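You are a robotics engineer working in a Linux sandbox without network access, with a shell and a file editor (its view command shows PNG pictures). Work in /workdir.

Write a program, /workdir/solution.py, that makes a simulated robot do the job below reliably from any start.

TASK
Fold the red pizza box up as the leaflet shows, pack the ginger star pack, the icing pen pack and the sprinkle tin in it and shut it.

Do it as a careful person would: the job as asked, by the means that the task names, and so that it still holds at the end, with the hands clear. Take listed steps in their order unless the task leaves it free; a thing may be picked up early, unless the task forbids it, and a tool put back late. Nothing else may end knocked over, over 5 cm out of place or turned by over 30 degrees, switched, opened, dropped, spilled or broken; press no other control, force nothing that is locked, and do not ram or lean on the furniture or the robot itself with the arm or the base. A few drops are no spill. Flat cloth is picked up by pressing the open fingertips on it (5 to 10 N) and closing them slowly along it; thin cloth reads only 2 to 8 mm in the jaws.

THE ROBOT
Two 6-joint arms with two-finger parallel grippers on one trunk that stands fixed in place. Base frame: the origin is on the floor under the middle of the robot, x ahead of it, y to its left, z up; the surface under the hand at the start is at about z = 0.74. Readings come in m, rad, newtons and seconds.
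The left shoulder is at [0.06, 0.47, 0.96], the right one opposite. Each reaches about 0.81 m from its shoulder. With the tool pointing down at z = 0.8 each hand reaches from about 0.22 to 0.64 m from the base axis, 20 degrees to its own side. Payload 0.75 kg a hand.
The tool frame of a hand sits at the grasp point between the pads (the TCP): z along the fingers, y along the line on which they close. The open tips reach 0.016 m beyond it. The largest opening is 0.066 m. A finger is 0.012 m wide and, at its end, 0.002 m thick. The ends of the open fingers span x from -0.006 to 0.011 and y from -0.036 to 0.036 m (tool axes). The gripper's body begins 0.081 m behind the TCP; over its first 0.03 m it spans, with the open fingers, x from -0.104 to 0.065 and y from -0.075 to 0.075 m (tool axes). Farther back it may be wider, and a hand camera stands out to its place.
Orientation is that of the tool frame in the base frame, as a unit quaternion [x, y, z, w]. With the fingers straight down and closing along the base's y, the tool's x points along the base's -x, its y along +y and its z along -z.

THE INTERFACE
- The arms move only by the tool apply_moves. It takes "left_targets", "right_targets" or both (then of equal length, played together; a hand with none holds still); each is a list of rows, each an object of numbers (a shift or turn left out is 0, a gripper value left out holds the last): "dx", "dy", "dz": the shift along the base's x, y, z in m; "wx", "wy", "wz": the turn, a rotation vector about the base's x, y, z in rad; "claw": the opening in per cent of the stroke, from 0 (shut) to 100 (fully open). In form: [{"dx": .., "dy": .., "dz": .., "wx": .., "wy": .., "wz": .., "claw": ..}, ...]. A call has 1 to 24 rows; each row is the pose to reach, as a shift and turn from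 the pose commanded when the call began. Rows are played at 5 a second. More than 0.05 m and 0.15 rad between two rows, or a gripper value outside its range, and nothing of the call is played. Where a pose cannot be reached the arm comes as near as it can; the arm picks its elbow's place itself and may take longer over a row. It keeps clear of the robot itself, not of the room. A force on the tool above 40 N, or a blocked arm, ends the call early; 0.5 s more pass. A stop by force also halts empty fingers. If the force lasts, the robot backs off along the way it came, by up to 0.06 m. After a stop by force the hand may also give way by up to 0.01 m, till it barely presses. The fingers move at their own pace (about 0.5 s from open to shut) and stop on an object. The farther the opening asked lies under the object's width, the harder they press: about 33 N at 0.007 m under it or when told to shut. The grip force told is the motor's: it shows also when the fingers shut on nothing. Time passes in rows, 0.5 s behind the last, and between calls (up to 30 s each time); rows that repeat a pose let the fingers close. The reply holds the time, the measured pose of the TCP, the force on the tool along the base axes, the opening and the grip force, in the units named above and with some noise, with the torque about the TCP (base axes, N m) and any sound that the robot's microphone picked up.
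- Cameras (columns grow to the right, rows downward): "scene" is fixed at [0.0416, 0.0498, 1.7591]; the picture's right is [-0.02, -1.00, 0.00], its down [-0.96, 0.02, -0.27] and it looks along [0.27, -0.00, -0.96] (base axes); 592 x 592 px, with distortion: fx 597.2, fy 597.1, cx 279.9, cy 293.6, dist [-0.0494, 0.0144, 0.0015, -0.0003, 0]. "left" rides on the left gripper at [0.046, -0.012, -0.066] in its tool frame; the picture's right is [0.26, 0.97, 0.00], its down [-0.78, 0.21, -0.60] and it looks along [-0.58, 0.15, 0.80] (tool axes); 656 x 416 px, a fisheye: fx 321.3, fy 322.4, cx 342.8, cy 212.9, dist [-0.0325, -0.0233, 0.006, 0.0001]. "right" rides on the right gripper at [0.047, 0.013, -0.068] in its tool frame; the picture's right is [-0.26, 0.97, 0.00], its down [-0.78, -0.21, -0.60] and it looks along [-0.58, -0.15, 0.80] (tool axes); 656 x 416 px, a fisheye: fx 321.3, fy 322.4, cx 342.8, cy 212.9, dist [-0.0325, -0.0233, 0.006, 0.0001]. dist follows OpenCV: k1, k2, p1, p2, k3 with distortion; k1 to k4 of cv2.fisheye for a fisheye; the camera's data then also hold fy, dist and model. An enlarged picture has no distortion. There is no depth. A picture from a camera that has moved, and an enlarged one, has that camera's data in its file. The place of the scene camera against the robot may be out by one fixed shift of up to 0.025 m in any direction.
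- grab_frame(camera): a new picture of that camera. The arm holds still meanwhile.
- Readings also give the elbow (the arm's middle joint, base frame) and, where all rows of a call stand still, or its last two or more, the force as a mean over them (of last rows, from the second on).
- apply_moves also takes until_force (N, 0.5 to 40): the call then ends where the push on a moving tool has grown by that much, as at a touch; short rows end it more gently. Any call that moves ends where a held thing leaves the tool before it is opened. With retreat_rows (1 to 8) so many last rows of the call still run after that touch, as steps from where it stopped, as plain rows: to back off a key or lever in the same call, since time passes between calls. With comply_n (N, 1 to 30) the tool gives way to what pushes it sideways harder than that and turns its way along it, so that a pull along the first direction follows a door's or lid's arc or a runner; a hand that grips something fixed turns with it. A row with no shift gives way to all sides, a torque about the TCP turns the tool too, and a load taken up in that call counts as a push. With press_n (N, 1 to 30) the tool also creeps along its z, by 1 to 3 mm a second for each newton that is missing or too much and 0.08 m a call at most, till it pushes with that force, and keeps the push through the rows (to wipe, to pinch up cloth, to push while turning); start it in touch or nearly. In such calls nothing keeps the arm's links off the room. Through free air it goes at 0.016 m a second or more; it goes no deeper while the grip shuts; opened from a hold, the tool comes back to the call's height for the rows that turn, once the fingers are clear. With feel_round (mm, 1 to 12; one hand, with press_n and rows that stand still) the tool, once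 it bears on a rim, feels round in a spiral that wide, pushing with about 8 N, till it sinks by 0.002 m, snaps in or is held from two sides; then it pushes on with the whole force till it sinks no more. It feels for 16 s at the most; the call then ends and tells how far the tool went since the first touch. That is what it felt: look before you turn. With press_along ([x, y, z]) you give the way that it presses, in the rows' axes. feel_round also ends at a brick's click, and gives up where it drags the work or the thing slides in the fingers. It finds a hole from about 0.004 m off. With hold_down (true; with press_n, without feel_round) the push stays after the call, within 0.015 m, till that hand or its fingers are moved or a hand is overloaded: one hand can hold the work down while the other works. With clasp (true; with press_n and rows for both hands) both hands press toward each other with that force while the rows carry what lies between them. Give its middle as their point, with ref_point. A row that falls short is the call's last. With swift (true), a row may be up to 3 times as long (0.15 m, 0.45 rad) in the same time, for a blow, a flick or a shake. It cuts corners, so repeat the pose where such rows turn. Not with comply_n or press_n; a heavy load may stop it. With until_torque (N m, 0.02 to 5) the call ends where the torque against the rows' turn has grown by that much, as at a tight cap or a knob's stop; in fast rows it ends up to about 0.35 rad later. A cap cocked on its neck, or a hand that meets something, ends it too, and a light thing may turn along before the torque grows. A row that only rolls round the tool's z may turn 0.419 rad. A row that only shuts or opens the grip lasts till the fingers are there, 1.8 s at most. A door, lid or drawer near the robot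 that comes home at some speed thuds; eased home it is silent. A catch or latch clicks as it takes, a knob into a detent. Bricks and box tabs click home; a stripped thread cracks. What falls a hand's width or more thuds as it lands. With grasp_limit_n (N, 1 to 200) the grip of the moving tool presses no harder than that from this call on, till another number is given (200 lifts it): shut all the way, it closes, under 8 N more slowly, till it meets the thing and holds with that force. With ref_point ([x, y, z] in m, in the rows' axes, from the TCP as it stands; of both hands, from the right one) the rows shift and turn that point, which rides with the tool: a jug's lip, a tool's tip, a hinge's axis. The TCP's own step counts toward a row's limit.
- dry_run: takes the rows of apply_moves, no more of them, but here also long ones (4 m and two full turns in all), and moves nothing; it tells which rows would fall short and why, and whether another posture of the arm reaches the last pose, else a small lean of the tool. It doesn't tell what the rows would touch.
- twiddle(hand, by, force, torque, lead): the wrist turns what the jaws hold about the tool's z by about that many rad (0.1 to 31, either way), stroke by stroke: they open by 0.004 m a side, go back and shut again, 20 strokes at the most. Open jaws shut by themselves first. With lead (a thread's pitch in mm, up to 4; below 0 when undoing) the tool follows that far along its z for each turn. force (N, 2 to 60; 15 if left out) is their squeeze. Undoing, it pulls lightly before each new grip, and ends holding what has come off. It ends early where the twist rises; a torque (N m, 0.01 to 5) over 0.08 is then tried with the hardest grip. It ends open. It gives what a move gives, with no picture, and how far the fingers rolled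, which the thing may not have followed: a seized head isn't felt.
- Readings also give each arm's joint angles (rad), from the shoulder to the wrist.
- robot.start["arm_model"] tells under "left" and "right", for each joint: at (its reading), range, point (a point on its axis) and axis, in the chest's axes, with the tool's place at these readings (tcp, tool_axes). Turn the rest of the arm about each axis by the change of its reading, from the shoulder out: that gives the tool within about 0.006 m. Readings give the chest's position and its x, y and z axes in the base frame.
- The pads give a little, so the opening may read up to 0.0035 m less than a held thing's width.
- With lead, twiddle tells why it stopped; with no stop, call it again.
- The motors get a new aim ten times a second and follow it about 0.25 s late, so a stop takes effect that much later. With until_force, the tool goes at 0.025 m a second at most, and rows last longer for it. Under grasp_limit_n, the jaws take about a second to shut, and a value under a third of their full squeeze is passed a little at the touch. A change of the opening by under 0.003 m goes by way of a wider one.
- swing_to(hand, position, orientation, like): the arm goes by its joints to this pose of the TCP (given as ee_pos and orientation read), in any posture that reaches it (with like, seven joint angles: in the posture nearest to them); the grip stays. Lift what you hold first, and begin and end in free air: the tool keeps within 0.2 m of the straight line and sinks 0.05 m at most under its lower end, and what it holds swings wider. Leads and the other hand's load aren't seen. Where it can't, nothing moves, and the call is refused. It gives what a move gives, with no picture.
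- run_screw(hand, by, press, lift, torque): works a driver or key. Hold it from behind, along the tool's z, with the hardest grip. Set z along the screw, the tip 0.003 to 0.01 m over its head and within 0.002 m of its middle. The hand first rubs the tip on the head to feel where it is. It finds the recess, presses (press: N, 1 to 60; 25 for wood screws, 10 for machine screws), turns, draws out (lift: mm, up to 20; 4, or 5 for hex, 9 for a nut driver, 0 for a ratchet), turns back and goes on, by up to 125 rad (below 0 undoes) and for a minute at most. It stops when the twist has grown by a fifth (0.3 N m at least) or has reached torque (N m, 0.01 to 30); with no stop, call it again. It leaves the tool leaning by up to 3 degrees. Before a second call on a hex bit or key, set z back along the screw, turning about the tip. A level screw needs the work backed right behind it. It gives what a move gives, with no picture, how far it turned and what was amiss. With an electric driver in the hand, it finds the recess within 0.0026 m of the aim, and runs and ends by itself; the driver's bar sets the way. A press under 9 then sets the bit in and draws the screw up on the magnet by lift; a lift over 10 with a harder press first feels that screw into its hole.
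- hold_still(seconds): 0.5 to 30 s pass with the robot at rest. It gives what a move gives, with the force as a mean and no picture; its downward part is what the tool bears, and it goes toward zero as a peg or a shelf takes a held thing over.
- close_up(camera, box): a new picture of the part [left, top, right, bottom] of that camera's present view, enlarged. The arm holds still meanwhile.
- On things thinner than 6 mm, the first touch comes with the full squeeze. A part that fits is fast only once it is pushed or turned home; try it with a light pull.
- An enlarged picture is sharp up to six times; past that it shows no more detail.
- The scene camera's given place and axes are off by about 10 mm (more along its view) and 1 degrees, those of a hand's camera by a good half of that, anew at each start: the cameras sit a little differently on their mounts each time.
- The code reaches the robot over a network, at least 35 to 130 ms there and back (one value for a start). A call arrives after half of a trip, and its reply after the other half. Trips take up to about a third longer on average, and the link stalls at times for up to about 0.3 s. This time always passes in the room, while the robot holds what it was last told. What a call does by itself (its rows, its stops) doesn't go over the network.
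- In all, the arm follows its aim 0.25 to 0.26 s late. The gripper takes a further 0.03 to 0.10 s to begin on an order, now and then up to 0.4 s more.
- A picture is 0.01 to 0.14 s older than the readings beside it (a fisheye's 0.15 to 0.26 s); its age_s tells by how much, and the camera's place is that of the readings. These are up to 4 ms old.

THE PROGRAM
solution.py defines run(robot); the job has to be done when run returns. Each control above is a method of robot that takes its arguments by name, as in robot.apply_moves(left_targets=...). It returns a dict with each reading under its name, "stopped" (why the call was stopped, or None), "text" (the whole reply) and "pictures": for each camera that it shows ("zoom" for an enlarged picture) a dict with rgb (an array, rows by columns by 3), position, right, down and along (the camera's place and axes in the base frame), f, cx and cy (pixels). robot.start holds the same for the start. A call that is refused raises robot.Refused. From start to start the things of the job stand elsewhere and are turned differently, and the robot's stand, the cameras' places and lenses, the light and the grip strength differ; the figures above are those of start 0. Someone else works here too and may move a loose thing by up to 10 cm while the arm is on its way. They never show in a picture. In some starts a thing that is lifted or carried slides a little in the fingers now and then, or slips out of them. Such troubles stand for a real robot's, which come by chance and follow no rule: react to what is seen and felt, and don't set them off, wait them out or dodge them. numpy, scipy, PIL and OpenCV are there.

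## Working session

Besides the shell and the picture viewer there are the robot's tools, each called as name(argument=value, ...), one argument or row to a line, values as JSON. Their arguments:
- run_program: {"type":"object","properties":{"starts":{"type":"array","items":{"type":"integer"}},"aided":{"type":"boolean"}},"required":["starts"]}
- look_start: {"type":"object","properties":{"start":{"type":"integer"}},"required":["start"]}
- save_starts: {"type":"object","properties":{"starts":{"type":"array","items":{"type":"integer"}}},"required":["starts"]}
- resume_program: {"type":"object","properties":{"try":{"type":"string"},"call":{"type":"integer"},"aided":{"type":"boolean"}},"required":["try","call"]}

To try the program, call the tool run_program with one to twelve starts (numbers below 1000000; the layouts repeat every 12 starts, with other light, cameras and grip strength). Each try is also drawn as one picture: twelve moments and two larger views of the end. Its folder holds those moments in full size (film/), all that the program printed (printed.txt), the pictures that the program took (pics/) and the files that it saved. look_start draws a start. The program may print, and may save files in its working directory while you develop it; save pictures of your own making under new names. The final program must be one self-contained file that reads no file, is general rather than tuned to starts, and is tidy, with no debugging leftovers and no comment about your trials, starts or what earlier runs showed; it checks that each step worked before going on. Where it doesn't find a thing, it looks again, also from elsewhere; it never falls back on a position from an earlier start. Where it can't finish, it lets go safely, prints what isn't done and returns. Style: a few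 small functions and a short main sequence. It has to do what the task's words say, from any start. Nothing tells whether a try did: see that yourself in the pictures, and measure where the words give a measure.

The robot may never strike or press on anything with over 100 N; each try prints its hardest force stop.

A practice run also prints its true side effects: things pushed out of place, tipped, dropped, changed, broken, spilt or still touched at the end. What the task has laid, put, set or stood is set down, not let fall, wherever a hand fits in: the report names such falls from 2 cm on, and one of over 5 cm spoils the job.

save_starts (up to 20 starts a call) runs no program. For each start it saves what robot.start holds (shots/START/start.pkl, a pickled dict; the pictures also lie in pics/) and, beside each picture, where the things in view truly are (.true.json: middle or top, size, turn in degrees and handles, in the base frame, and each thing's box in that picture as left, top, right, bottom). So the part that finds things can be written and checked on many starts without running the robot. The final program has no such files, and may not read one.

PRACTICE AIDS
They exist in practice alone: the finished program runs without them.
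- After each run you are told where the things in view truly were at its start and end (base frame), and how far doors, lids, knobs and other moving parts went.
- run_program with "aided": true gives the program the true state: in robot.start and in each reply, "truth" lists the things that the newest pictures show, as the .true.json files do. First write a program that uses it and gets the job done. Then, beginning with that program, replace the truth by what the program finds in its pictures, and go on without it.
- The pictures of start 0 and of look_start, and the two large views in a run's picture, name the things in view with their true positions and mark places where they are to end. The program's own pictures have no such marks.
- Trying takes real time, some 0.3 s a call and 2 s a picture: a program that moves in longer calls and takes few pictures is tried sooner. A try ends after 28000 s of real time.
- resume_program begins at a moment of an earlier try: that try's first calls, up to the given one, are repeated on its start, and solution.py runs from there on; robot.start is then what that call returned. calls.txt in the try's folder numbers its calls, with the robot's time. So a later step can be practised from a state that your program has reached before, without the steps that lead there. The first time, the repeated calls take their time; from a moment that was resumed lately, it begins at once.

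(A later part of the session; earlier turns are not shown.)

```bash
cd /workdir && cat parts/f_fold.py src/dbg.py src/y4.py
```

```text
# ---------------------------------------------------------------- folding with one hand

PAD_SLOPE, CLAW_STEP, HOLD, LEAN = 0.09, 0.0034, 18, 42
FLAPS = {"roll": (["top", "inner"], [7.1, 49.7], 0), "front": (["front", "top", "inner"], [52.9, 7.1, 49.7], 0),
         "flap": (["flap"], [44.3], 0), **{("side", s): ([("side", s)], [53.2], 0) for s in (1, -1)},
         **{("wing", s): ([("wing", s)], [44], -236) for s in (1, -1)}}


def overfold(rest):
    """How far a crease must be folded to spring back to this angle."""
    return 13 + rest / 0.6


class Flap:
    """A flap and the hand that folds it. The inner fingertip holds the card down `back` metres inside the
    crease, the hand leans about that tip, and the outer finger moves the flap."""

    def __init__(self, arm, box, name):
        self.arm, self.name, (chain, self.lengths, along) = arm, name, FLAPS[name]
        panel = PANELS[chain[0]]
        spin, shift = box.frames()[panel.parent]
        self.out = spin @ np.cross(EZ, panel.axis)
        self.origin = shift + spin @ (panel.pivot + np.abs(panel.axis) * along / 1000) + EZ * CARD / 2
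        self.angles = vec(*(box.angles.get(link, 0) for link in chain))
        self.angle = self.angles.sum() if name == "roll" else self.angles[0]
        self.length = (sum(self.lengths) if name == "roll" else self.lengths[0]) / 1000
        self.width, self.back, comforts = self.underside(self.angle).real.max(), 0.007, {}
        for self.finger in (1, -1):
            comforts[self.finger] = arm.comfort(self.aim(-3, 0.06), self.aim(40, 0.05))
        self.finger = max(comforts, key=comforts.get)
        self.comfort = comforts[self.finger]

    def aim(self, lean, gap, push=0, **more):
        cos, sin = np.cos(np.radians(lean)), np.sin(np.radians(lean))
        tool = axes(sin * self.out - cos * EZ, -self.finger * (cos * self.out + sin * EZ))
        return Aim(self.origin - self.out * self.back, tool, gap, self.finger, -push * (EZ + 0.2 * self.out), **more)

    def underside(self, angle):
        """The flap's lower face at this angle, as complex numbers: outward from the crease, and up."""
        angles = self.angles + (angle - self.angle) / 2 if self.name == "roll" else [angle, *self.angles[1:]]
        ways = np.exp(1j * np.radians(np.repeat(np.cumsum(angles), np.round(vec(*self.lengths) * 4).astype(int))))
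        return np.cumsum(ways) / 4000 - 0.5j * CARD * (1 + ways)

    def gap(self, angle, lean):
        """The opening at which the outer finger touches the flap at this angle."""
        seen = (self.underside(angle) + self.back) * np.exp(-1j * np.radians(lean))
        return (seen.real - PAD_SLOPE * seen.imag)[seen.imag >= min(0, seen.imag.max())].max()

    def press(self, *aims):
        return self.arm.move(*aims, press=HOLD)

    def straddle(self, gap):
        """Come down with the outer finger clear of the flap's edge and press the inner one on the card."""
        above, height = self.aim(-3, gap).shifted(EZ * 0.005), self.underside(self.angle).imag.max() + 0.015
        need = self.back + self.width + 0.006 if height > 0.02 else gap
        clear = above.shifted(self.out * max(need - JAWS, 0), gap=min(max(need, gap + CLAW_STEP * (need > gap)), JAWS))
        self.arm.travel(clear.shifted(EZ * height), TABLE + max(height, 0.075), 0.01)
        landed = self.arm.move(clear, above) and self.arm.settle(above) and \
            self.arm.move(self.aim(-3, gap), self.aim(-3, gap, HOLD)) and self.press(self.aim(-3, gap, HOLD, rows=2))
        self.find_tip()
        return landed

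    def find_tip(self):
        self.back = (self.origin - self.arm.now().tip(self.finger)) @ self.out

    def leave(self, *aims):
        last = replace(aims[-1] if aims else self.arm.aim, push=EZ * 0, rows=1)
        self.arm.move(*aims, last, last.shifted(0.03 * (EZ - last.tool[:, 2])))

    def pinch(self):
        """Lift a low flap: squeeze it between its edge and the crease and lean the hand."""
        arm, low = self.arm, self.angle < 4
        self.back = np.clip(JAWS - 0.003 - self.width, 0.006, 0.008 + 0.0001 * self.angle)
        wide = min(self.gap(self.angle, -3) + (0.003 if low else 0.002), JAWS)
        going = self.straddle(wide)
        for squeeze in 0.0025 + wide - self.gap(self.angle, -3) + CLAW_STEP * np.arange(3):
            if going and arm.grip() < (8 if low else 4):
                going = self.press(replace(arm.aim, squeeze=max(squeeze, CLAW_STEP), rows=2))
                NOTE("closed", self)
        if not going:
            return self.leave()
        claw, first = arm.aim.gap - arm.aim.squeeze, arm.gap()
        self.find_tip()
        path = []
        for lean in np.linspace(-1, LEAN, 24):
            shrink = max(self.back, 0) * (np.cos(np.radians(self.angle)) - np.cos(np.radians(self.angle + 1.1 * lean + 3)))
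            held = claw - CLAW_STEP * np.floor(shrink / CLAW_STEP + 0.45)
            path.append(self.aim(lean, first - shrink, HOLD, squeeze=first - shrink - held))
        going = self.press(*path)
        NOTE("leant", self)
        self.leave(*[self.aim(22, first, 12, squeeze=0.002, rows=4), self.aim(17, wide + 0.002, 3, rows=3)] * going)

    def bend(self, target):
        """Fold a raised flap over, as far toward the target as one stroke can."""
        self.back = min(JAWS + 0.003 - self.width, 0.85 * self.length)
        if self.name == "front":
            self.back = min(self.back, 0.012)
        wide, lean = min(self.back + self.width + 0.012, JAWS), 38
        if not self.straddle(wide):
            return self.leave()
        limit = lean + 80
        if self.back > 0.016:
            limit = lean + 90 + np.degrees(np.arcsin(self.back * np.cos(np.radians(lean + 5)) / self.length))
        upright = self.aim(-3, min(self.gap(min(target - 40, 72), -3), wide), HOLD, rows=6)
        leaning = self.aim(lean, self.gap(min(target, lean + 72), lean), HOLD, rows=10)
        going = self.press(upright, leaning, self.aim(lean, self.gap(min(target, limit), lean), HOLD, rows=6))
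        NOTE(("over", round(limit)), self)
        self.leave(*[replace(leaning, push=-EZ * 8, rows=3), self.aim(10, wide, 4, rows=5)] * going)

    def roll_over(self):
        """Push the inner wall over the ears and down, and squeeze it against the front wall."""
        front, top, inner = self.angles
        self.back = 0

        def at(angles, reach, gap=None, **more):
            ways = np.exp(1j * np.radians(np.cumsum(angles)))
            tip = ways @ (0.0529, 0.0071, reach - 0.5j * CARD) - 0.5j * CARD
            return self.aim(0, gap or 0.002 - tip.real, **more).shifted(self.out * tip.real + EZ * tip.imag)

        start = at(self.angles, 0.03, JAWS)
        self.arm.travel(start.shifted(EZ * 0.012 + self.out * 0.004), TABLE + 0.11)
        NOTE("start", self)
        spare = max(95 - top - inner, 10)
        for t in (0.35, 0.7, 1):
            self.arm.move(at((front + (92 - front) * t, top + spare * t, inner), 0.03 + 0.004 * t, JAWS, rows=4))
            NOTE(("up", t), self)
        self.arm.move(at((90, 90, 25), 0.034, 0.06, rows=4))
        NOTE("down", self)
        for inner in (35, 55, 75, 90):
            self.arm.move(at((90, 90, inner), 0.034, rows=4, push=-EZ * 4))
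            NOTE(("in", inner), self)
        self.arm.move(replace(self.arm.aim, squeeze=0.008, rows=4))
        NOTE("squeezed", self)
        self.arm.move(self.arm.aim.shifted(-EZ * 0.003, push=-EZ * 15, rows=3))
        NOTE("pushed", self)
        self.arm.move(replace(self.arm.aim, point=self.arm.aim.tip(), finger=0, gap=0.03, squeeze=0, push=EZ * 0))
        NOTE("opened", self)
        self.leave()


def roll_ear(arm, box, name, target):
    """Grip an ear from above and turn it about its crease."""
    _, s, e = name

    def aim(angle, flip, gap, side=90, **more):
        spin, shift = Box(box.pose, {("side", s): side, name: angle}).frames()[name]
        return Aim(shift + spin @ mm(119 * s, 119 * e, 0), axes(-EZ, flip * spin[:, 2]), gap, **more)

    first = box.angles.get(name, 0)
    flip = max((1, -1), key=lambda f: arm.comfort(*(aim(a, f, 0.003) for a in np.linspace(first, target, 4))))
    start = aim(first, flip, 0.03, box.angles["side", s])
    arm.travel(start.shifted(-start.tool[:, 2] * 0.03), TABLE + 0.08, 0.01) and arm.settle(start)
    rest = max(first, 0.6 * (target - 13))
    turns = np.r_[np.linspace(first, target, 31), np.linspace(target, rest, 14)]
    arm.move(replace(start, gap=0.003, squeeze=0.003, rows=4), *(aim(a, flip, 0.003, squeeze=0.003) for a in turns))
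    free = replace(arm.aim, gap=0.02, squeeze=0, rows=3)
    arm.move(free, free.shifted(-free.tool[:, 2] * 0.04, rows=1))

import pickle,time
np.set_printoptions(precision=4,suppress=True,linewidth=200)
LOG=open('log.txt','w')
def log(*a): print(*a,file=LOG,flush=True)
SHORT={'left side':('side',1),'right side':('side',-1),'left front ear':('ear',1,1),'right front ear':('ear',-1,1),'left back ear':('ear',1,-1),'right back ear':('ear',-1,-1),'front wall':'front','wall top':'top','inner wall':'inner','back wall':'back','lid':'lid','lid flap':'flap','left lid wing':('wing',1),'right lid wing':('wing',-1)}
def nm(k): return k if isinstance(k,str) else k[0]+''.join('+-'[v<0] for v in k[1:])
def truth(r): return {t['name'].replace('red pizza box ',''):t for t in r.get('truth',[])}
def tangles(r): return {SHORT[n]:t['now'] for n,t in truth(r).items() if n in SHORT}
def tpose(r):
    T=truth(r); b=T.get('red pizza box')
    if not b: return None
    for n,a in(('front wall',0),('back wall',0),('left side',1),('right side',1)):
        if n in T and 'axis' in T[n]: pass
    yaw=np.radians(b['yaw']+180); yaw=(yaw+np.pi)%(2*np.pi)-np.pi
    return vec(*b['centre'][:2],yaw)
def fmt(ang): return ' '.join(f'{nm(k)}={v:.0f}' for k,v in ang.items() if abs(v)>.7)
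def draw(view,box,reach=3):
    e=Edges(view,box,reach); im=view.rgb.copy(); fr=box.frames()
    for n,p in PANELS.items():
        for q in view.project(p.rim@fr[n][0].T+fr[n][1]): cv2.circle(im,tuple(int(round(a)) for a in np.clip(q,-9,999)),0,(0,0,255),-1)
    for q in e.found: cv2.circle(im,tuple(int(round(a)) for a in q),1,(0,255,0),-1)
    return im[...,::-1]
def dump(name,arm,views,**k):
    pickle.dump(dict(views=[dict(rgb=v.rgb,q=v.q) for v in views],error=arm.error,mask=arm.mask,**k),open(name,'wb'))
import os
class Rig:
    """Calibrated right arm plus the true box state mapped into its frame."""
    def __init__(s,robot,name):
        global G; G=s
        s.robot=robot; f=f'/workdir/tmp/rig_{name}.pkl'; resumed=robot.start.get('time_s',1)>0
        if resumed:
            class M: start=pickle.load(open(f'/workdir/shots/{name}/start.pkl','rb'))
            s.arm=Arm(M,'right'); s.arm.robot=robot; s.arm.reading=robot.hold_still(seconds=.5); s.arm.restart(); s.arm.command=s.arm.command_for(s.arm.aim)
        else: s.arm=Arm(robot,'right')
        if os.path.exists(f): d=pickle.load(open(f,'rb'))
        else:
            box,views=survey(s.arm); calibrate(s.arm,box,views,.006)
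            d=dict(error=s.arm.error,mask=s.arm.mask,pose=box.pose,true=tpose(robot.start)); dump('cal.pkl',s.arm,views,pose=box.pose); pickle.dump(d,open('rig.pkl','wb'))
            log('cal',box.pose,d['true'],(s.arm.error*1e3).round(1))
        s.arm.error,s.arm.mask=d['error'],d['mask']; s.arm.aim=s.arm.now(); s.d=d; s.box=Box(d['pose'].copy()); s.true(None if resumed else robot.start)
    def true(s,r=None):
        r=r or s.arm.reading; T=truth(r); d=s.d
        s.box.angles.update(tangles(r)); p=tpose(r)
        if p is not None:
            if 'front wall' in T and 'back wall' in T:
                v=np.array(T['front wall']['pivot'])-T['back wall']['pivot']; p[2]=(p[2]+2*np.arctan2(-v[0],v[1]))/3
            dy=d['pose'][2]-d['true'][2]; s.box.pose=np.r_[d['pose'][:2]+rotation(EZ*dy)[:2,:2]@(p[:2]-d['true'][:2]),p[2]+dy]; s.tilt=T['red pizza box'].get('tilt')
        return s.box
    def local(s,P): return ((P-s.box.at(0,0))@rotation(EZ*s.box.pose[2])*1e3).round(1)
    def show(s,tag='',look=True):
        if look: s.true()
        a=s.arm; n=a.now(); r=a.reading
        log(tag,'|',s.box.pose.round(3),s.tilt or '',fmt(s.box.angles),'| tips',s.local(n.tip(1)),s.local(n.tip(-1)),'err',((n.point-a.aim.tip())*1e3).round(1),'w %.1f G %.0f'%(a.gap()*1e3,r[a.name+'_gripper_force']),[(k,r[k]) for k in r if 'hand' in k or 'sound' in k or 'heard' in k] or '')
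    said={}
    def brief(g,tag,f=False,keep=(),tips=True):
        arm=g.arm; g.true(); n=arm.now(); k=arm.aim.finger or 1; i,o=g.local(n.tip(k)),g.local(n.tip(-k)); r=arm.reading
        log(tag,'| %.0f %.0f %.1f'%(*g.box.pose[:2]*1e3,np.degrees(g.box.pose[2])),g.tilt or '',fmt({k:v for k,v in g.box.angles.items() if abs(v-g.said.get(k,0))>.7 or k in keep}),('| i %.1f %.1f %.1f o %.1f %.1f %.1f'%(*i,*o)+' w %.1f G %.1f'%(arm.gap()*1e3,arm.grip()))*tips,('F %s dq %s'%(np.round(r[arm.name+'_ft_force']),((arm.read_joints()-arm.q)*1e3).round()) if f else ''),'')
        g.said={k:(v if abs(v-g.said.get(k,0))>.7 else g.said.get(k,0)) for k,v in g.box.angles.items()}
VERB=True
def NOTE(tag,flap=None):
    if VERB==0:
        if flap:
            box=G.true(); f=Flap.__new__(Flap); p=PANELS[FLAPS[flap.name][0][0]]; sp,sh=box.frames()[p.parent]
            b=(sh+sp@p.pivot-G.arm.now().tip(flap.finger))@flap.out
            print(' %s:%s b%.0f w%.0f G%.0f,'%(tag,'/'.join('%.0f'%box.angles.get(n,0) for n in FLAPS[flap.name][0]),b*1e3,G.arm.gap()*1e3,G.arm.grip()),end='',file=LOG)
    else: G.brief('  '+str(tag)+(' F %s'%(np.round(G.arm.reading['right_ft_force']).astype(int)) if flap else ''))
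_move=Arm.move
T0=time.time(); log('began',time.strftime('%H:%M:%S'))
def _m(self,*aims,**k):
    ok=_move(self,*aims,**k)
    if not ok: log('  STOP',(self.reading['stopped'] or '')[:110],[str(self.reading[k])[:90] for k in self.reading if 'reach' in k])
    t=self.reading['text']
    for w in('click','thud','crack'):
        if w in t: log('  SOUND',t[max(t.find(w)-40,0):t.find(w)+40].replace('\n',' '))
    return ok
Arm.move=_m
def drag(g,Y,to):
    arm=g.arm; box=g.true(); a=Aim(box.at(0,Y,10),axes(-EZ,box.way(-1,0))); arm.travel(a,TABLE+.09,.004)
    a=a.shifted(-EZ*.007,push=-EZ*15); arm.move(a); d=vec(*to,0)-box.at(0,0)*vec(1,1,0)
    arm.move(a.shifted(d*1.1,rows=max(int(np.linalg.norm(d)/.015),4),push=-EZ*15+unit(d)*6),press=15); arm.move(arm.aim.shifted(EZ*.02,push=EZ*0,rows=1)); g.true(g.robot.grab_frame(camera='scene')); g.brief('dragged',tips=False)
def tfold(g,name,rest,tries=9):
    for k in range(tries):
        f=Flap(g.arm,g.box,name)
        if f.angle>rest: break
        if f.angle<30: f.pinch()
        else: f.bend(94 if name=='front' else overfold(rest+4)+(13 if name=='roll' else 0))
        g.brief(' => %s t=%.0f/%.0f c=%.1f'%(nm(name),g.arm.reading['time_s'],time.time()-T0,f.comfort),keep=FLAPS[name][0],tips=False)

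def which(robot):
    for n in(9,10):
        if np.allclose(pickle.load(open(f'/workdir/shots/{n}/start.pkl','rb'))['right_ee_pos'],robot.start['right_ee_pos'],atol=.003): return str(n)
    return 'x'
def near(g,to,tol=.015):
    if np.linalg.norm(g.true().pose[:2]-to)>tol: drag(g,-40,to)
def run(robot):
    global VERB; VERB=0
    g=Rig(robot,which(robot)); arm=g.arm
    drag(g,-200,(.42,-.26)); near(g,(.41,-.25))
    for s in (-1,1): tfold(g,('side',s),70); near(g,(.41,-.25))
    arm.travel(glance(arm,g.box.at(0,0),30,(.3,0),.25),TABLE+.12,.01); arm.look()
    for e in (-1,1):
        for s in(-1,1):
            roll_ear(arm,g.box,('ear',s,e),160); g.brief('ear t=%.0f'%arm.reading['time_s'],tips=False)
    near(g,(.41,-.24)); tfold(g,'roll',75,7); near(g,(.41,-.22),.03); tfold(g,'front',38,6)
    VERB=1; Flap(arm,g.box,'front').roll_over(); g.brief('rolled')
    arm.travel(glance(arm,g.box.at(0,60),30,(.3,0),.22),TABLE+.12,.01); arm.look()
    a=Aim(g.box.at(0,82,62),axes(-EZ,g.box.way(-1,0)),0); arm.travel(a,TABLE+.12); arm.move(a.shifted(-EZ*.006,push=-EZ*15),press=15); g.brief('pressed')
    arm.move(a.shifted(EZ*.05)); g.brief('end',keep=PANELS)
```

```bash
cd /workdir && cat parts/d_see.py parts/e_calibrate.py; cat tmp/dry.py tmp/load.py mk.sh; ls runs | tail -20
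```

```text
# ---------------------------------------------------------------- seeing

def picture_axes(picture):
    left, _, right = np.linalg.svd(np.array([picture["right"], picture["down"], picture["along"]], float).T)
    return left @ right


def sample(image, pixels):
    flat = pixels.reshape(-1, 1, 2).astype(np.float32)
    parts = [cv2.remap(image, flat[i:i + 30000], None, cv2.INTER_LINEAR) for i in range(0, len(flat), 30000)]
    return np.concatenate(parts).reshape(pixels.shape[:-1] + image.shape[2:])


class View:
    """A picture of a hand's fisheye camera and the joint readings at which it was taken."""

    def __init__(self, picture, arm, q):
        self.arm, self.q, self.rgb = arm, q, np.asarray(picture["rgb"])
        self.focal, self.centre = vec(picture["f"], picture["fy"]), vec(picture["cx"], picture["cy"])
        self.lens = np.r_[np.asarray(picture["dist"], float)[3::-1], 1]
        smooth = cv2.GaussianBlur(self.rgb.astype(np.float32), (0, 0), 0.7)
        self.redness = smooth @ vec(1, -2, 1).astype(np.float32) / (smooth.sum(-1) + 20)

    def camera(self):
        return self.arm.camera(self.q)

    def project(self, points, camera=None):
        eye, spin = camera or self.camera()
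        local = (points - eye) @ spin
        off = np.hypot(local[..., 0], local[..., 1]) + 1e-9
        angle = np.minimum(np.arctan2(off, local[..., 2]), 1.5)
        return self.centre + self.focal * local[..., :2] * (angle * np.polyval(self.lens, angle ** 2) / off)[..., None]

    def sees(self, pixels):
        return sample(self.arm.mask, pixels) > 0.99

    def normals(self, points, along, outward, camera=None):
        """Pixels of edge points, their outward normals in the picture, and pixels per metre outward."""
        pixels = self.project(points, camera)
        tangent = self.project(points + along * 1e-4, camera) - pixels + 1e-12
        normals = unit(tangent @ np.array([[0, 1], [-1, 0]]))
        scale = ((self.project(points + outward * 1e-4, camera) - pixels) * normals).sum(1) / 1e-4
        return pixels, normals * np.where(scale < 0, -1, 1)[:, None], np.abs(scale) + 1e-6


def find_steps(image, pixels, normals, reach):
    """Where the image drops most steeply along each normal, and by how much."""
    offsets = np.arange(-reach - 1.5, reach + 1.6, 0.5)
    profile = sample(image, pixels[:, None] + normals[:, None] * offsets[:, None])
    drop = profile[:, :-4] - profile[:, 4:]
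    best, each = drop[:, 1:-1].argmax(1) + 1, np.arange(len(pixels))
    before, peak, after = (drop[each, best + k] for k in (-1, 0, 1))
    shift = np.clip((after - before) / (2 * np.maximum(2 * peak - before - after, 1e-6)), -1, 1)
    return pixels + normals * (offsets[best + 2] + shift / 2)[:, None], peak


class Edges:
    """The rims of the box that a view should show as red against not red, and where it does show them."""

    def __init__(self, view, box, reach):
        self.view, self.pieces = view, []
        frames, eye = box.frames(), view.camera()[0]
        local, owner, points, along, outward = [], [], [], [], []
        for index, (name, panel) in enumerate(PANELS.items()):
            spin, shift = frames[name]
            local.append(panel.rim + EZ * np.sign(spin[:, 2] @ (eye - spin @ panel.rim[0] - shift)) * CARD / 2)
            owner.append(np.full(len(panel.rim), index))
            points.append(local[-1] @ spin.T + shift)
            outward.append(panel.rim_normals @ spin.T)
            along.append(np.cross(outward[-1], spin[:, 2]))
        local, owner, points, along, outward = map(np.concatenate, (local, owner, points, along, outward))
        pixels, normals, scale = view.normals(points, along, outward)
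        step = outward * (2 / scale)[:, None]
        which, face = cast(frames, eye, points - step)
        shown = (which == owner) & face & ~cast(frames, eye, points + step)[1] & view.sees(pixels)
        found, drop = find_steps(view.redness, pixels, normals, reach)
        good = shown & (drop > 0.05) & view.sees(found)
        self.expected = np.bincount(owner[shown], minlength=len(PANELS))
        self.local, self.owner, self.found, self.normals = local[good], owner[good], found[good], normals[good]

    def misses(self, frames, camera):
        """How many pixels each rim point lies from the edge found for it."""
        spins, shifts = (np.array(part)[self.owner] for part in zip(*frames.values()))
        points = np.einsum("nij,nj->ni", spins, self.local) + shifts
        return ((self.view.project(points, camera) - self.found) * self.normals).sum(1)


def fit(misses, x, expected, spread, noise):
    """Least squares that gives little weight to misses far beyond the noise, with a prior on x."""
    for _ in range(5):
        now = misses(x)
        slopes = np.array([misses(x + step) - now for step in np.diag(spread * 1e-3)]) * 1e3
        weighted = slopes / (noise ** 2 + now ** 2)
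        x = x - spread * np.linalg.solve(weighted @ slopes.T + np.eye(len(x)), weighted @ now + (x - expected) / spread)
    return x


# ---------------------------------------------------------------- finding the blank and calibrating the arms

ERROR_SPREAD = np.r_[[0.02] * 3, [0.04] * 3, [0.006] * 3, [0.012] * 3, [0.006] * 3, [0.008] * 3]
CELL = 0.004
GROUND = np.stack(np.broadcast_arrays(np.arange(0.05, 0.9, CELL)[:, None], np.arange(-0.9, 0.7, CELL), TABLE), -1)


def finger_outline(s):
    """Points, tangents and outward directions of the outline of an open finger's end, in tool axes."""
    lines = [((8.5, 34.5, 16), (13.8, 44.8, -9), (1, 1, 0)), ((8.5, 33, 16), (-1.1, 32.9, 15.7), (0, -1, 1)),
             ((-1.1, 32.9, 15.7), (-13.3, 36, -19.3), (-1, 0, 0))]
    rows = [(a + (b - a) * t, unit(b - a), out) for a, b, out in np.array(lines) * vec(1, s, 1) / 1000
            for t in np.linspace(0.15, 0.9, 10)]
    return np.array(rows).transpose(1, 0, 2)


def mounted(arm, error):
    return arm.mount[0] + error[12:15], rotation(error[15:]) @ arm.mount[1]


def find_fingers(arm, views):
    """Mask the fingers, which stay dark in all views, and return the misfit of their outline as a function."""
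    view, value = views[0], np.max([v.rgb.max(-1) for v in views], 0).astype(np.float32)
    dark = -np.log(cv2.GaussianBlur(value, (0, 0), 0.7) + 40)
    free = (value > 0.5 * np.percentile(value, 70)).astype(np.uint8)
    arm.mask = cv2.erode(free, np.ones((9, 9)), borderValue=0).astype(np.float32)
    shifts, found, normals = np.mgrid[-60:61:2, -60:61:2].reshape(2, -1).T[:, None], [], []
    for s in (1, -1):
        pixels, out, _ = view.normals(*finger_outline(s), mounted(arm, np.zeros(18)))
        steps = sample(dark, pixels - 3 * out + shifts) - sample(dark, pixels + 3 * out + shifts)
        found.append(find_steps(dark, pixels + shifts[np.clip(steps, -0.3, 0.3).mean(1).argmax()], out, 8)[0])
        normals.append(out)
    points = np.vstack([finger_outline(s)[0] for s in (1, -1)])
    return lambda error: ((view.project(points, mounted(arm, error)) - np.vstack(found)) * np.vstack(normals)).sum(1)


def locate_blank(views):
    """Match the flat blank's shape to the red on the table."""
    evidence = np.zeros(GROUND.shape[:2], np.float32)
    for view in views:
        pixels = view.project(GROUND)
        evidence += view.sees(pixels) * np.where(sample(view.redness, pixels) > 0.15, 1, -1)
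    evidence, best = np.pad(np.sign(evidence), 100), (0, None)
    for yaw in np.radians(np.arange(-180, 180, 3)):
        shape = np.zeros((201, 201), np.uint8)
        for panel in PANELS.values():
            corners = (panel.corners @ rotation(EZ * yaw).T)[:, 1::-1] / CELL + 100
            cv2.fillPoly(shape, [np.round(corners).astype(np.int32)], 1)
        pattern = 2.0 * shape - cv2.dilate(shape, np.ones((13, 13)))
        score = cv2.matchTemplate(evidence, pattern.astype(np.float32), cv2.TM_CCORR) / np.abs(pattern).sum()
        if score.max() > best[0]:
            best = score.max(), Box(vec(*GROUND[np.unravel_index(score.argmax(), score.shape)][:2], yaw))
    return best[1] if best[0] > 0.5 else None


def fit_arm(arm, views, box, reaches, box_spread):
    """Find the arm's errors and the flat blank's place that explain all views. Returns the median miss in pixels."""
    fingers, first = find_fingers(arm, views), box.pose.copy()

    def misses(x):
        frames = Box(x[18:]).frames()
        return np.concatenate([e.misses(frames, arm.camera(e.view.q, x[:18])) for e in edges] + [fingers(x[:18])] * 3)

    for reach in reaches:
        edges, noise = [Edges(view, box, reach) for view in views], max(reach / 4, 1)
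        x = fit(misses, np.r_[arm.error, box.pose], np.r_[np.zeros(18), first],
                np.r_[ERROR_SPREAD, box_spread * vec(1, 1, 3)], noise)
        arm.error, box.pose = x[:18], x[18:]
    return np.median(np.abs(misses(x)))


def glance(arm, target, heading, lean, distance):
    """The aim from which the camera sees the target. The heading of its gaze (degrees) and the tool's lean
    (outward, sideways) count from the line between shoulder and target."""
    out = unit((target - arm.shoulder) * vec(1, 1, 0))
    tool = axes(lean[0] * out + lean[1] * np.cross(EZ, out) - EZ, turn(EZ, 90 + heading) @ out)
    return Aim(target + tool @ (TIP - arm.mount[0] - distance * vec(-0.4, 0, 0.92)), tool)


def survey(arm):
    """Look over the table from high up until the blank is found."""
    views = []
    for y, lean in ((0.12, 0.4), (0.28, 0.1), (0.42, -0.2)):
        arm.travel(Aim(vec(0.3, y * arm.side, 1.06), axes(vec(-0.2, -lean * arm.side, -1), EY)), 0, 0.01)
        views.append(arm.look())
        find_fingers(arm, views)
        box = len(views) > 1 and locate_blank(views)
        if box:
            return box, views
    raise Failed("the flat box was not found")


def calibrate(arm, box, views, box_spread):
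    """Look at the flat blank in many postures and fit the arm's errors to it."""
    fit_arm(arm, views, box, (40, 25, 12, 6), 4 * box_spread)
    for y, heading, lean, distance in CALIBRATION_LOOKS:
        aim = glance(arm, box.at(0, y), -heading * arm.side, (lean[0], lean[1] * arm.side), distance)
        if arm.comfort(aim) > 0.3 and arm.travel(aim, TABLE + 0.08, 0.01):
            views.append(arm.look())
    if fit_arm(arm, views, box, (25, 12, 6, 3, 3), box_spread) > 0.8:
        raise Failed(f"the {arm.name} arm could not be calibrated")


CALIBRATION_LOOKS = [(-160, 0, (0, 0), 0.32), (-160, 60, (0.2, 0.4), 0.28), (-120, 100, (0, -0.3), 0.3),
                     (-60, 60, (0.4, 0), 0.28), (60, 50, (0.3, 0), 0.3), (60, 0, (0.6, -0.4), 0.3),
                     (0, -50, (0.5, 0.4), 0.3), (-100, -90, (0.2, 0), 0.28), (-160, -40, (0, -0.4), 0.26),
                     (-100, 20, (0, 0), 0.24)]

# offline smoke test: python3 tmp/dry.py  (ideal arm, fake box that folds a bit each stroke)
import pickle,numpy as np,os
os.chdir('/workdir/tmp')
src=open('/workdir/solution.py').read(); exec(src)
class Fake:
    def __init__(s,n):
        s.start=pickle.load(open(f'/workdir/shots/{n}/start.pkl','rb')); s.r=dict(s.start,stopped=None,text='',truth=[]); s.start['truth']=[]; s.n=0
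    def apply_moves(s,left_targets=None,right_targets=None,**k):
        s.n+=1
        for nm_,rows in(('left',left_targets),('right',right_targets)):
            if not rows: continue
            assert len(rows)<=24; prev=np.zeros(6)
            for r in rows:
                v=np.array([r[k] for k in('dx','dy','dz','wx','wy','wz')]); assert np.linalg.norm((v-prev)[:3])<.05,(v,prev); assert np.linalg.norm(rotvec(rotation(v[3:])@rotation(prev[3:]).T))<.15; prev=v
            s.r=dict(s.r); s.r[nm_+'_ee_pos']=np.array(s.r[nm_+'_ee_pos'])+v[:3]; s.r[nm_+'_orientation']=Rotation.from_matrix(rotation(v[3:])@Rotation.from_quat(s.r[nm_+'_orientation']).as_matrix()).as_quat(); s.r[nm_+'_grip_width']=r['claw']*.00066; s.r['time_s']+=len(rows)*.2+.5
        return s.r
    def grab_frame(s,camera): return dict(pictures=s.start['pictures'],truth=[])
    def hold_still(s,seconds): return s.r
if __name__=='__main__':
    rb=Fake(9); VERB=0; g=Rig(rb,'9'); g.box.pose=vec(.42,-.25,0)
    for n,a in((('side',1),0),(('side',-1),15),(('side',1),33),('roll',0),('front',0),('front',35)):
        g.box.angles={n:a,'top':80*(n=='front')}; f=Flap(g.arm,g.box,n); f.pinch() if a<30 else f.bend(94 if n=='front' else 150); print(n,a,rb.n,rb.r['time_s'])
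    Flap(g.arm,g.box,'front').roll_over(); g.box.angles={('side',1):75}; roll_ear(g.arm,g.box,('ear',1,1),160); print(rb.n,rb.r['time_s'])
import pickle,glob,sys
exec(''.join(open(f).read() for f in sorted(glob.glob('/workdir/parts/[a-y]_*.py')))+open('/workdir/src/dbg.py').read().replace("open('log.txt','w')","sys.stdout"))
class Mock:
    def __init__(s,n=10): s.start=pickle.load(open(f'/workdir/shots/{n}/start.pkl','rb'))
def restore(path,n=10,name='right'):
    d=pickle.load(open(path,'rb')); m=Mock(n); arm=Arm(m,name); arm.error=d['error']; arm.mask=d['mask']
    return arm,[View(dict(m.start['pictures'][name],rgb=v['rgb']),arm,v['q']) for v in d['views']],d
#!/bin/bash
# ./mk.sh            final program
# ./mk.sh exp.py     parts + debugging helpers + experiment
cd /workdir
if [ -z "$1" ]; then cat parts/[a-z]_*.py > solution.py; else cat parts/[a-y]_*.py src/dbg.py "$1" > solution.py; fi
023_start10
024_start10
025_start10
026_start10
027_start10
028_start10
029_start10
030_start10
031_start10
032_start10
033_start10
034_start9
035_start10
036_start10
037_start10
038_start9
039_start10
039_start9
040_start10
040_start9
```

```bash
cd /workdir && ls runs/040_start9 runs/040_start9/film runs/036_start10 start0 start0/pics; cat runs/040_start9/log.txt | cut -c1-260; grep -n "ear" runs/036_start10/log.txt | cut -c1-220 | head -60
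```

```text
runs/036_start10:
calls.txt
film
film.png
log.txt
pics
printed.txt
solution.py

runs/040_start9:
calls.txt
film
film.png
log.txt
pics
printed.txt
solution.py

runs/040_start9/film:
00_0s.png
01_30s.png
02_68s.png
03_103s.png
04_140s.png
05_202s.png
06_253s.png
07_351s.png
08_468s.png
09_551s.png
10_646s.png
11_725s.png

start0:
pics

start0/pics:
000_left.json
000_left.png
000_right.json
000_right.png
000_scene.json
000_scene.png
began 23:04:43
dragged | 420 -238 4.1     
dragged | 408 -250 4.1     
 closed:0 b9 w62 G7, closed:0 b9 w61 G16, leant:14 b3 w51 G0, => side- t=49/39 c=1.0 | 413 -249 4.1  side-=14   
 closed:14 b5 w58 G3, closed:14 b5 w55 G6, leant:60 b4 w51 G7, => side- t=71/57 c=1.1 | 418 -249 3.9  side-=28   
 closed:28 b11 w54 G3, closed:31 b11 w52 G8, leant:85 b9 w43 G0, => side- t=91/72 c=1.1 | 420 -249 4.1  side-=41   
 ('over', 152):122 b24 w22 G0, => side- t=106/86 c=1.1 | 431 -247 4.3  side-=64   
 ('over', 166):132 b41 w30 G0,  STOP stopped in row 2 (right hand): the force on the tool passed its limit at 40 N (the readings are from after the []
 => side- t=123/100 c=1.2 | 451 -245 3.3  side-=108   
dragged | 430 -249 3.5  side-=70   
 closed:0 b6 w59 G5, closed:0 b6 w58 G12, leant:7 b5 w52 G0, => side+ t=154/123 c=0.5 | 432 -249 3.1  side+=7   
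 closed:7 b8 w59 G5, leant:9 b6 w51 G0, => side+ t=174/136 c=0.5 | 434 -248 3.1  side+=9   
 closed:9 b9 w61 G5, leant:16 b6 w54 G0, => side+ t=194/150 c=0.5 | 433 -248 3.3  side+=16   
 closed:16 b10 w58 G6, leant:67 b9 w52 G0, => side+ t=212/166 c=0.5 | 434 -248 3.1  side+=32   
 ('over', 145):115 b7 w13 G0, => side+ t=231/182 c=0.5 | 419 -250 3.3  side+=59   
 ('over', 161):128 b36 w28 G0, => side+ t=249/196 c=0.5 | 416 -251 3.9  side-=70 side+=66   
 ('over', 165):128 b36 w29 G0, => side+ t=268/211 c=0.4 | 409 -252 4.1  side+=70   
ear t=306 | 306 -232 68.1  ear--=34 side-=77 ear-+=54 side+=64   
ear t=339 | 305 -201 49.9  ear-+=49 ear+-=73 side+=70   
  STOP  ["row 13 (row 13: the arm would meet the robot's body; short by 0.016 m and 0.035 rad)"]
  STOP  ["row 1 (row 1: the arm would meet the robot's body; short by 0.011 m and 0.017 rad)"]
ear t=346 | 305 -201 49.9  side-=76   
ear t=384 | 348 -189 71.0  side-=71 ear-+=40 side+=71 ear++=70   
dragged | 407 -229 65.0  ear--=35 side-=70 ear-+=39 ear+-=72 side+=70 ear++=69   
 closed:1/0 b6 w63 G8,  STOP stopped in row 24 (right hand): the held thing left the tool; the commanded pose is now the measured one []
 leant:10/-1 b-2 w59 G0, => roll t=422/337 c=-0.2 | 409 -230 64.4  inner=-1 top=10   
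 closed:11/-0 b8 w63 G9, leant:40/10 b-2 w55 G0, => roll t=444/353 c=-0.2 | 417 -238 63.8  top=18   
 closed:18/0 b7 w60 G8, leant:57/12 b5 w54 G0, => roll t=465/368 c=-0.1 | 421 -243 63.3  top=26   
 closed:28/2 b12 w58 G2, closed:32/4 b11 w54 G2, closed:36/5 b11 w51 G3, leant:81/12 b10 w42 G0, => roll t=485/384 c=0.1 | 424 -246 62.8  inner=1 top=39   
 ('over', 147):109/10 b17 w19 G0, => roll t=504/398 c=0.3 | 433 -254 61.8  side-=66 inner=1 ear-+=40 top=55   
 ('over', 156):135/8 b34 w22 G0, => roll t=520/412 c=0.8 | 437 -257 61.1  side-=64 inner=2 ear-+=43 top=68 ear++=70   
 ('over', 166):139/8 b42 w25 G0, => roll t=538/426 c=1.1 | 443 -260 60.2  side-=63 inner=2 ear-+=45 top=72   
dragged | 410 -217 58.7  ear-+=44 top=71 ear+-=71 ear++=69   
 closed:0/72/1 b0 w64 G4, closed:0/72/1 b0 w64 G4, closed:0/74/2 b0 w62 G4, leant:8/104/4 b-0 w58 G0, => front t=580/457 c=1.2 | 417 -220 58.4  side-=62 inner=2 ear-+=45 top=72 front=1   
 closed:1/72/2 b1 w63 G2, closed:1/72/2 b1 w63 G1, closed:1/74/2 b1 w60 G5, leant:7/106/4 b0 w56 G0, => front t=601/474 c=1.2 | 425 -225 58.1  side-=61 inner=2 top=72 front=1   
 closed:1/72/2 b3 w65 G0, closed:1/72/2 b1 w62 G2, closed:1/73/2 b-2 w59 G4, leant:7/105/4 b-2 w56 G0, => front t=624/490 c=1.2 | 433 -229 58.0  side-=60 inner=2 top=72 front=1   
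 closed:1/72/2 b1 w64 G0, closed:1/73/2 b1 w62 G4, closed:1/76/2 b0 w58 G1, leant:7/107/4 b-0 w55 G0, => front t=646/506 c=1.2 | 442 -235 57.4  side-=59 inner=1 top=72   
 closed:1/74/2 b4 w64 G1, closed:1/74/2 b4 w64 G2, closed:1/74/2 b-0 w59 G2, leant:7/106/4 b-1 w56 G0, => front t=666/523 c=1.2 | 443 -238 57.3  inner=1 top=73   
 closed:1/72/2 b3 w64 G1, closed:1/75/2 b2 w62 G0, closed:1/78/2 b2 w58 G0, leant:7/108/4 b2 w56 G0, => front t=689/542 c=1.2 | 448 -243 57.0  inner=1 top=73   
  start F [-1  0 -5] | 461 -261 54.4  inner=-1 top=56 | i -0.0 176.8 50.1 o -2.7 241.2 50.5 w 64.4 G 0.0  
  ('up', 0.35) F [ 0  0 -4] | 461 -261 54.4   | i 2.1 138.2 65.5 o -1.0 202.5 65.5 w 64.4 G 0.0  
  ('up', 0.7) F [-4 -4 -1] | 461 -261 54.4   | i 3.5 96.0 69.0 o 0.5 160.3 68.8 w 64.4 G 0.0  
  ('up', 1) F [-4 -3  1] | 461 -261 54.4   | i 5.3 65.2 51.7 o 2.3 129.6 51.4 w 64.4 G 0.0  
  down F [1 0 3] | 461 -261 54.4   | i 5.4 67.8 42.1 o 2.8 128.0 41.8 w 60.3 G 0.0  
  ('in', 35) F [-5 -3  2] | 461 -261 54.4   | i 8.5 69.8 40.4 o 6.4 108.0 40.2 w 38.2 G 0.1  
  ('in', 55) F [1 0 2] | 461 -261 54.4   | i 7.2 78.2 32.2 o 5.6 107.6 32.0 w 29.4 G 0.1  
  ('in', 75) F [1 0 1] | 461 -261 54.4   | i 6.9 89.1 26.0 o 5.9 108.0 25.9 w 18.9 G 0.1  
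  ('in', 90) F [0 0 1] | 461 -261 54.4   | i 5.4 97.9 23.5 o 4.9 108.6 23.5 w 10.7 G 0.0  
  squeezed F [1 0 0] | 461 -261 54.4   | i 5.3 103.0 23.2 o 5.2 104.6 23.2 w 1.6 G 0.0  
  pushed F [0 0 1] | 461 -261 54.4   | i -6.1 105.8 4.3 o -6.2 107.4 4.3 w 1.6 G 0.1  
  opened F [ 0  0 -4] | 461 -261 54.4   | i -7.3 122.0 4.5 o -5.9 92.0 4.3 w 30.0 G 0.0  
rolled | 461 -261 54.4   | i 3.7 118.4 76.4 o 5.1 88.4 76.5 w 30.0 G 0.1  
pressed | 461 -261 54.4   | i -9.4 86.5 30.0 o -9.4 86.5 30.0 w 0.0 G 25.5  
end | 461 -261 54.4  ear--=35 side-=59 inner=-1 ear-+=45 top=56 ear+-=71 side+=70 ear++=69 | i -1.0 83.5 99.3 o -1.0 83.5 99.3 w 0.0 G 25.7  
21:  ('over', 163) b 43.2 | 427 -249 7.1  side-=141 ear-+=-13 ear--=-13 | i -41.6 -0.8 3.6 o -62.2 -0.8 18.7 w 25.5 G 6.1  
22:side- t=204 c=0.9 | 431 -248 6.9  side-=75 ear-+=-1 ear--=-1 | i -43.6 -2.1 62.6 o -109.4 -1.5 62.8 w 65.8 G 0.1  
23:  ('over', 165) b 45.3 | 434 -248 7.1  side-=140 ear-+=-11 ear--=-11 | i -40.9 0.3 3.9 o -61.9 0.2 19.3 w 26.1 G 5.4  
24:side- t=226 c=0.9 | 436 -250 6.9  side-=78 ear-+=-1 ear--=-1 | i -41.4 1.2 64.2 o -107.4 1.3 64.6 w 66.0 G 0.1  
25:  ('over', 164) b 44.6 | 440 -248 7.4  side-=139 ear-+=-8 ear--=-8 | i -42.5 0.7 3.8 o -62.9 0.5 18.5 w 25.2 G 4.7  
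26:side- t=246 c=1.0 | 443 -250 7.7  side-=79 ear-+=-1 | i -42.7 1.8 62.9 o -108.6 2.6 62.7 w 65.9 G 0.2  
27:  ('over', 166) b 46.0 | 447 -249 7.4  side-=140 ear-+=-9 ear--=-9 | i -41.0 0.5 3.8 o -62.6 0.2 19.4 w 26.6 G 3.4  
47:  ('over', 161) b 41.7 | 424 -248 4.5  side+=138 ear++=-7 ear+-=-7 | i 45.0 -0.1 4.1 o 64.4 -0.5 18.4 w 24.1 G 4.8  
49:  ('over', 166) b 45.8 | 419 -250 4.5  side-=78 side+=140 ear++=-9 ear+-=-9 | i 39.8 0.5 4.1 o 61.6 -0.1 20.0 w 27.0 G 5.8  
50:side+ t=503 c=0.2 | 416 -250 4.5  side+=77 ear++=-1 ear+-=-1 | i 40.2 -1.4 60.4 o 106.1 -1.2 59.9 w 65.9 G 0.1  
51:  ('over', 164) b 44.1 | 415 -250 4.1  side+=140 ear++=-10 ear+-=-10 | i 41.0 0.4 4.0 o 62.1 -0.1 19.6 w 26.2 G 5.1  
52:side+ t=527 c=0.2 | 412 -251 4.5  side+=79 ear++=-1 ear+-=-1 | i 40.8 -0.7 59.5 o 106.5 -0.9 59.4 w 65.7 G 0.1  
53:  ('over', 164) b 44.1 | 409 -251 3.9  side+=139 ear++=-8 ear+-=-8 | i 42.0 -0.4 4.2 o 63.1 -0.7 19.6 w 26.1 G 6.1  
54:side+ t=551 c=0.2 | 407 -252 3.9  side+=80 ear++=-1 ear+-=-1 | i 42.2 0.5 62.5 o 107.8 1.1 62.5 w 65.6 G 0.1  
55:  gripped | 407 -252 3.9  ear--=-2 | i -88.5 -119.0 39.4 o -90.6 -118.9 39.0 w 2.1 G 24.0  
56:  rolled | 399 -245 8.7 1 side-=79 back=-1 ear--=150 | i -71.2 -52.5 44.1 o -69.4 -53.5 44.5 w 2.1 G 24.3  
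57:ear t=585 | 396 -242 10.4  ear--=78 | i -58.7 -77.9 86.4 o -61.0 -98.1 86.0 w 20.3 G 0.1  
59:  rolled | 399 -233 7.7  ear+-=152 | i 72.9 -52.6 40.9 o 71.2 -53.5 41.3 w 2.0 G 23.9  
60:ear t=614 | 399 -230 6.9  ear+-=80 | i 59.1 -77.7 82.4 o 61.0 -97.6 82.1 w 20.0 G 0.1  
62:  rolled | 398 -233 3.9  side-=80 ear-+=153 | i -69.8 49.4 43.5 o -71.6 48.5 43.2 w 2.0 G 23.9  
63:ear t=642 | 397 -232 3.5  ear-+=80 | i -58.4 94.3 84.1 o -56.8 74.6 84.3 w 19.8 G 0.1  
65:  rolled | 415 -237 13.0 1 side+=81 ear++=146 | i 65.6 50.1 48.9 o 67.2 49.1 48.5 w 1.9 G 24.0  
66:ear t=673 | 420 -235 13.7  side+=80 ear++=78 | i 54.2 94.3 86.7 o 52.3 74.0 86.9 w 20.4 G 0.1  
```

```bash
cd /workdir && grep -n "def roll_ear" -A32 runs/036_start10/solution.py; cat runs/040_start10/log.txt | cut -c1-220 | grep -v "^  " | head -50; cat runs/038_start9/log.txt | grep -n "front" | cut -c1-200 | head -40
```

```text
668:def roll_ear(arm, box, name, target):
669-    """Grip an ear from above and turn it about its crease."""
670-    _, s, e = name
671-
672-    def aim(angle, flip, gap, **more):
673-        spin, shift = Box(box.pose, {**box.angles, name: angle}).frames()[name]
674-        return Aim(shift + spin @ mm(119 * s, 119 * e, 0), axes(-s * spin[:, 0], flip * spin[:, 2]), gap, **more)
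675-
676-    first = box.angles.get(name, 0)
677-    flip = max((1, -1), key=lambda f: arm.comfort(*(aim(a, f, 0.003) for a in np.linspace(first, target, 4))))
678-    start = aim(first, flip, 0.03)
679-    arm.travel(start.shifted(-start.tool[:, 2] * 0.03), TABLE + 0.08) and arm.settle(start)
680-    arm.move(aim(first, flip, 0.003, squeeze=0.003, rows=4))
681-    NOTE("gripped")
682-    rest = max(first, 0.6 * (target - 13))
683-    arm.move(*(aim(a, flip, 0.003, squeeze=0.003, rows=2) for a in np.linspace(first, target, 17)))
684-    NOTE("rolled")
685-    arm.move(*(aim(a, flip, 0.003, squeeze=0.003) for a in np.linspace(target, rest, 9)))
686-    arm.move(aim(rest, flip, 0.02, rows=3))
687-    arm.move(arm.aim.shifted(-arm.aim.tool[:, 2] * 0.04))
688-
689-import pickle,time
690-np.set_printoptions(precision=4,suppress=True,linewidth=200)
691-LOG=open('log.txt','w')
692-def log(*a): print(*a,file=LOG,flush=True)
693-SHORT={'left side':('side',1),'right side':('side',-1),'left front ear':('ear',1,1),'right front ear':('ear',-1,1),'left back ear':('ear',1,-1),'right back ear':('ear',-1,-1),'front wall':'front','wall top':'top','inner wall':'inner','back wall':'back','lid':'lid','lid flap':'flap','left lid wing':('wing',1),'right lid wing':('wing',-1)}
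694-def nm(k): return k if isinstance(k,str) else k[0]+''.join('+-'[v<0] for v in k[1:])
695-def truth(r): return {t['name'].replace('red pizza box ',''):t for t in r.get('truth',[])}
696-def tangles(r): return {SHORT[n]:t['now'] for n,t in truth(r).items() if n in SHORT}
697-def tpose(r):
698-    T=truth(r); b=T.get('red pizza box')
699-    if not b: return None
700-    for n,a in(('front wall',0),('back wall',0),('left side',1),('right side',1)):
began 23:04:43
dragged | 413 -252 8.6  wing-=1   
 closed:0 b5 w60 G2, closed:0 b6 w58 G7, closed:0 b5 w58 G15, leant:47 b2 w53 G5, => side- t=44/34 c=0.8 | 415 -251 8.7  side-=20   
 closed:20 b7 w56 G3, closed:20 b7 w55 G7, leant:71 b6 w48 G0, => side- t=65/51 c=0.8 | 419 -250 8.5  side-=33   
 ('over', 149):120 b17 w16 G0, => side- t=83/65 c=0.9 | 432 -247 8.7  side-=60   
 ('over', 162):135 b38 w26 G0, => side- t=101/83 c=0.9 | 439 -248 8.7  side-=68 ear-+=-1 ear--=-1   
 ('over', 165):135 b42 w29 G0, => side- t=120/98 c=1.0 | 444 -247 8.7  side-=73   
dragged | 412 -249 8.7     
 closed:0 b3 w60 G1, closed:0 b3 w58 G5, closed:0 b2 w55 G5, leant:0 b1 w50 G0, => side+ t=150/122 c=0.1 | 413 -249 8.4  side-=72   
 closed:0 b7 w61 G5, closed:-0 b7 w59 G9, leant:4 b6 w53 G0, => side+ t=171/136 c=0.1 | 415 -248 8.1  side+=4   
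 closed:4 b8 w61 G2, closed:4 b8 w60 G10, leant:50 b2 w53 G2, => side+ t=192/150 c=0.1 | 409 -251 8.5  front=1 side+=21   
 closed:21 b9 w57 G5, leant:72 b9 w50 G0, => side+ t=210/165 c=0.1 | 409 -251 8.7  side+=34   
 ('over', 147):121 b13 w14 G0, => side+ t=228/180 c=0.1 | 398 -253 8.5  side+=62   
 ('over', 164):133 b41 w30 G0, => side+ t=244/194 c=0.1 | 394 -255 8.7  side-=71 side+=70 ear++=-1 ear+-=-1   
dragged | 415 -247 8.7     
ear t=290 | 336 -224 52.3  side-=76 ear-+=2 ear--=50   
ear t=322 | 527 -117 -81.3  side-=73 side+=73 ear+-=-22 wing+=1   
102:front t=762/711 c=1.2 | 427 -288 5.9  inner=92 top=12 | i -3.8 86.3 62.1 o -4.3 149.2 82.1 w 66.0 G 0.0  
104:  23 b 2.0 F [ 2  7 17] | 427 -293 5.9  inner=94 top=16 front=24 | i 0.6 89.6 3.7 o 0.2 142.4 25.6 w 57.2 G 6.1  
105:  41 b 2.3 F [ 2  5 21] | 428 -293 5.9  inner=97 top=20 front=41 | i -0.4 89.3 4.6 o -1.1 132.5 41.1 w 56.6 G 18.9  
107:front t=787/738 c=1.2 | 428 -295 5.9  inner=93 top=11 front=16 | i 2.4 120.5 104.8 o 3.9 70.2 62.0 w 66.3 G 0.1  
109:  23 b -1.7 F [ 1  7 20] | 429 -296 5.9  front=42 | i -0.7 89.4 3.8 o -1.5 137.3 23.8 w 51.9 G 10.6  
110:  41 b -0.9 F [ 2  7 21] | 429 -296 6.1  top=12 front=60 | i -0.7 88.6 4.6 o -1.7 128.3 37.7 w 51.7 G 14.8  
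111:front t=820/771 c=1.2 | 429 -299 6.1  inner=93 top=12 front=26 | i -0.8 82.2 62.3 o -0.6 144.9 81.5 w 65.6 G 0.1  
```

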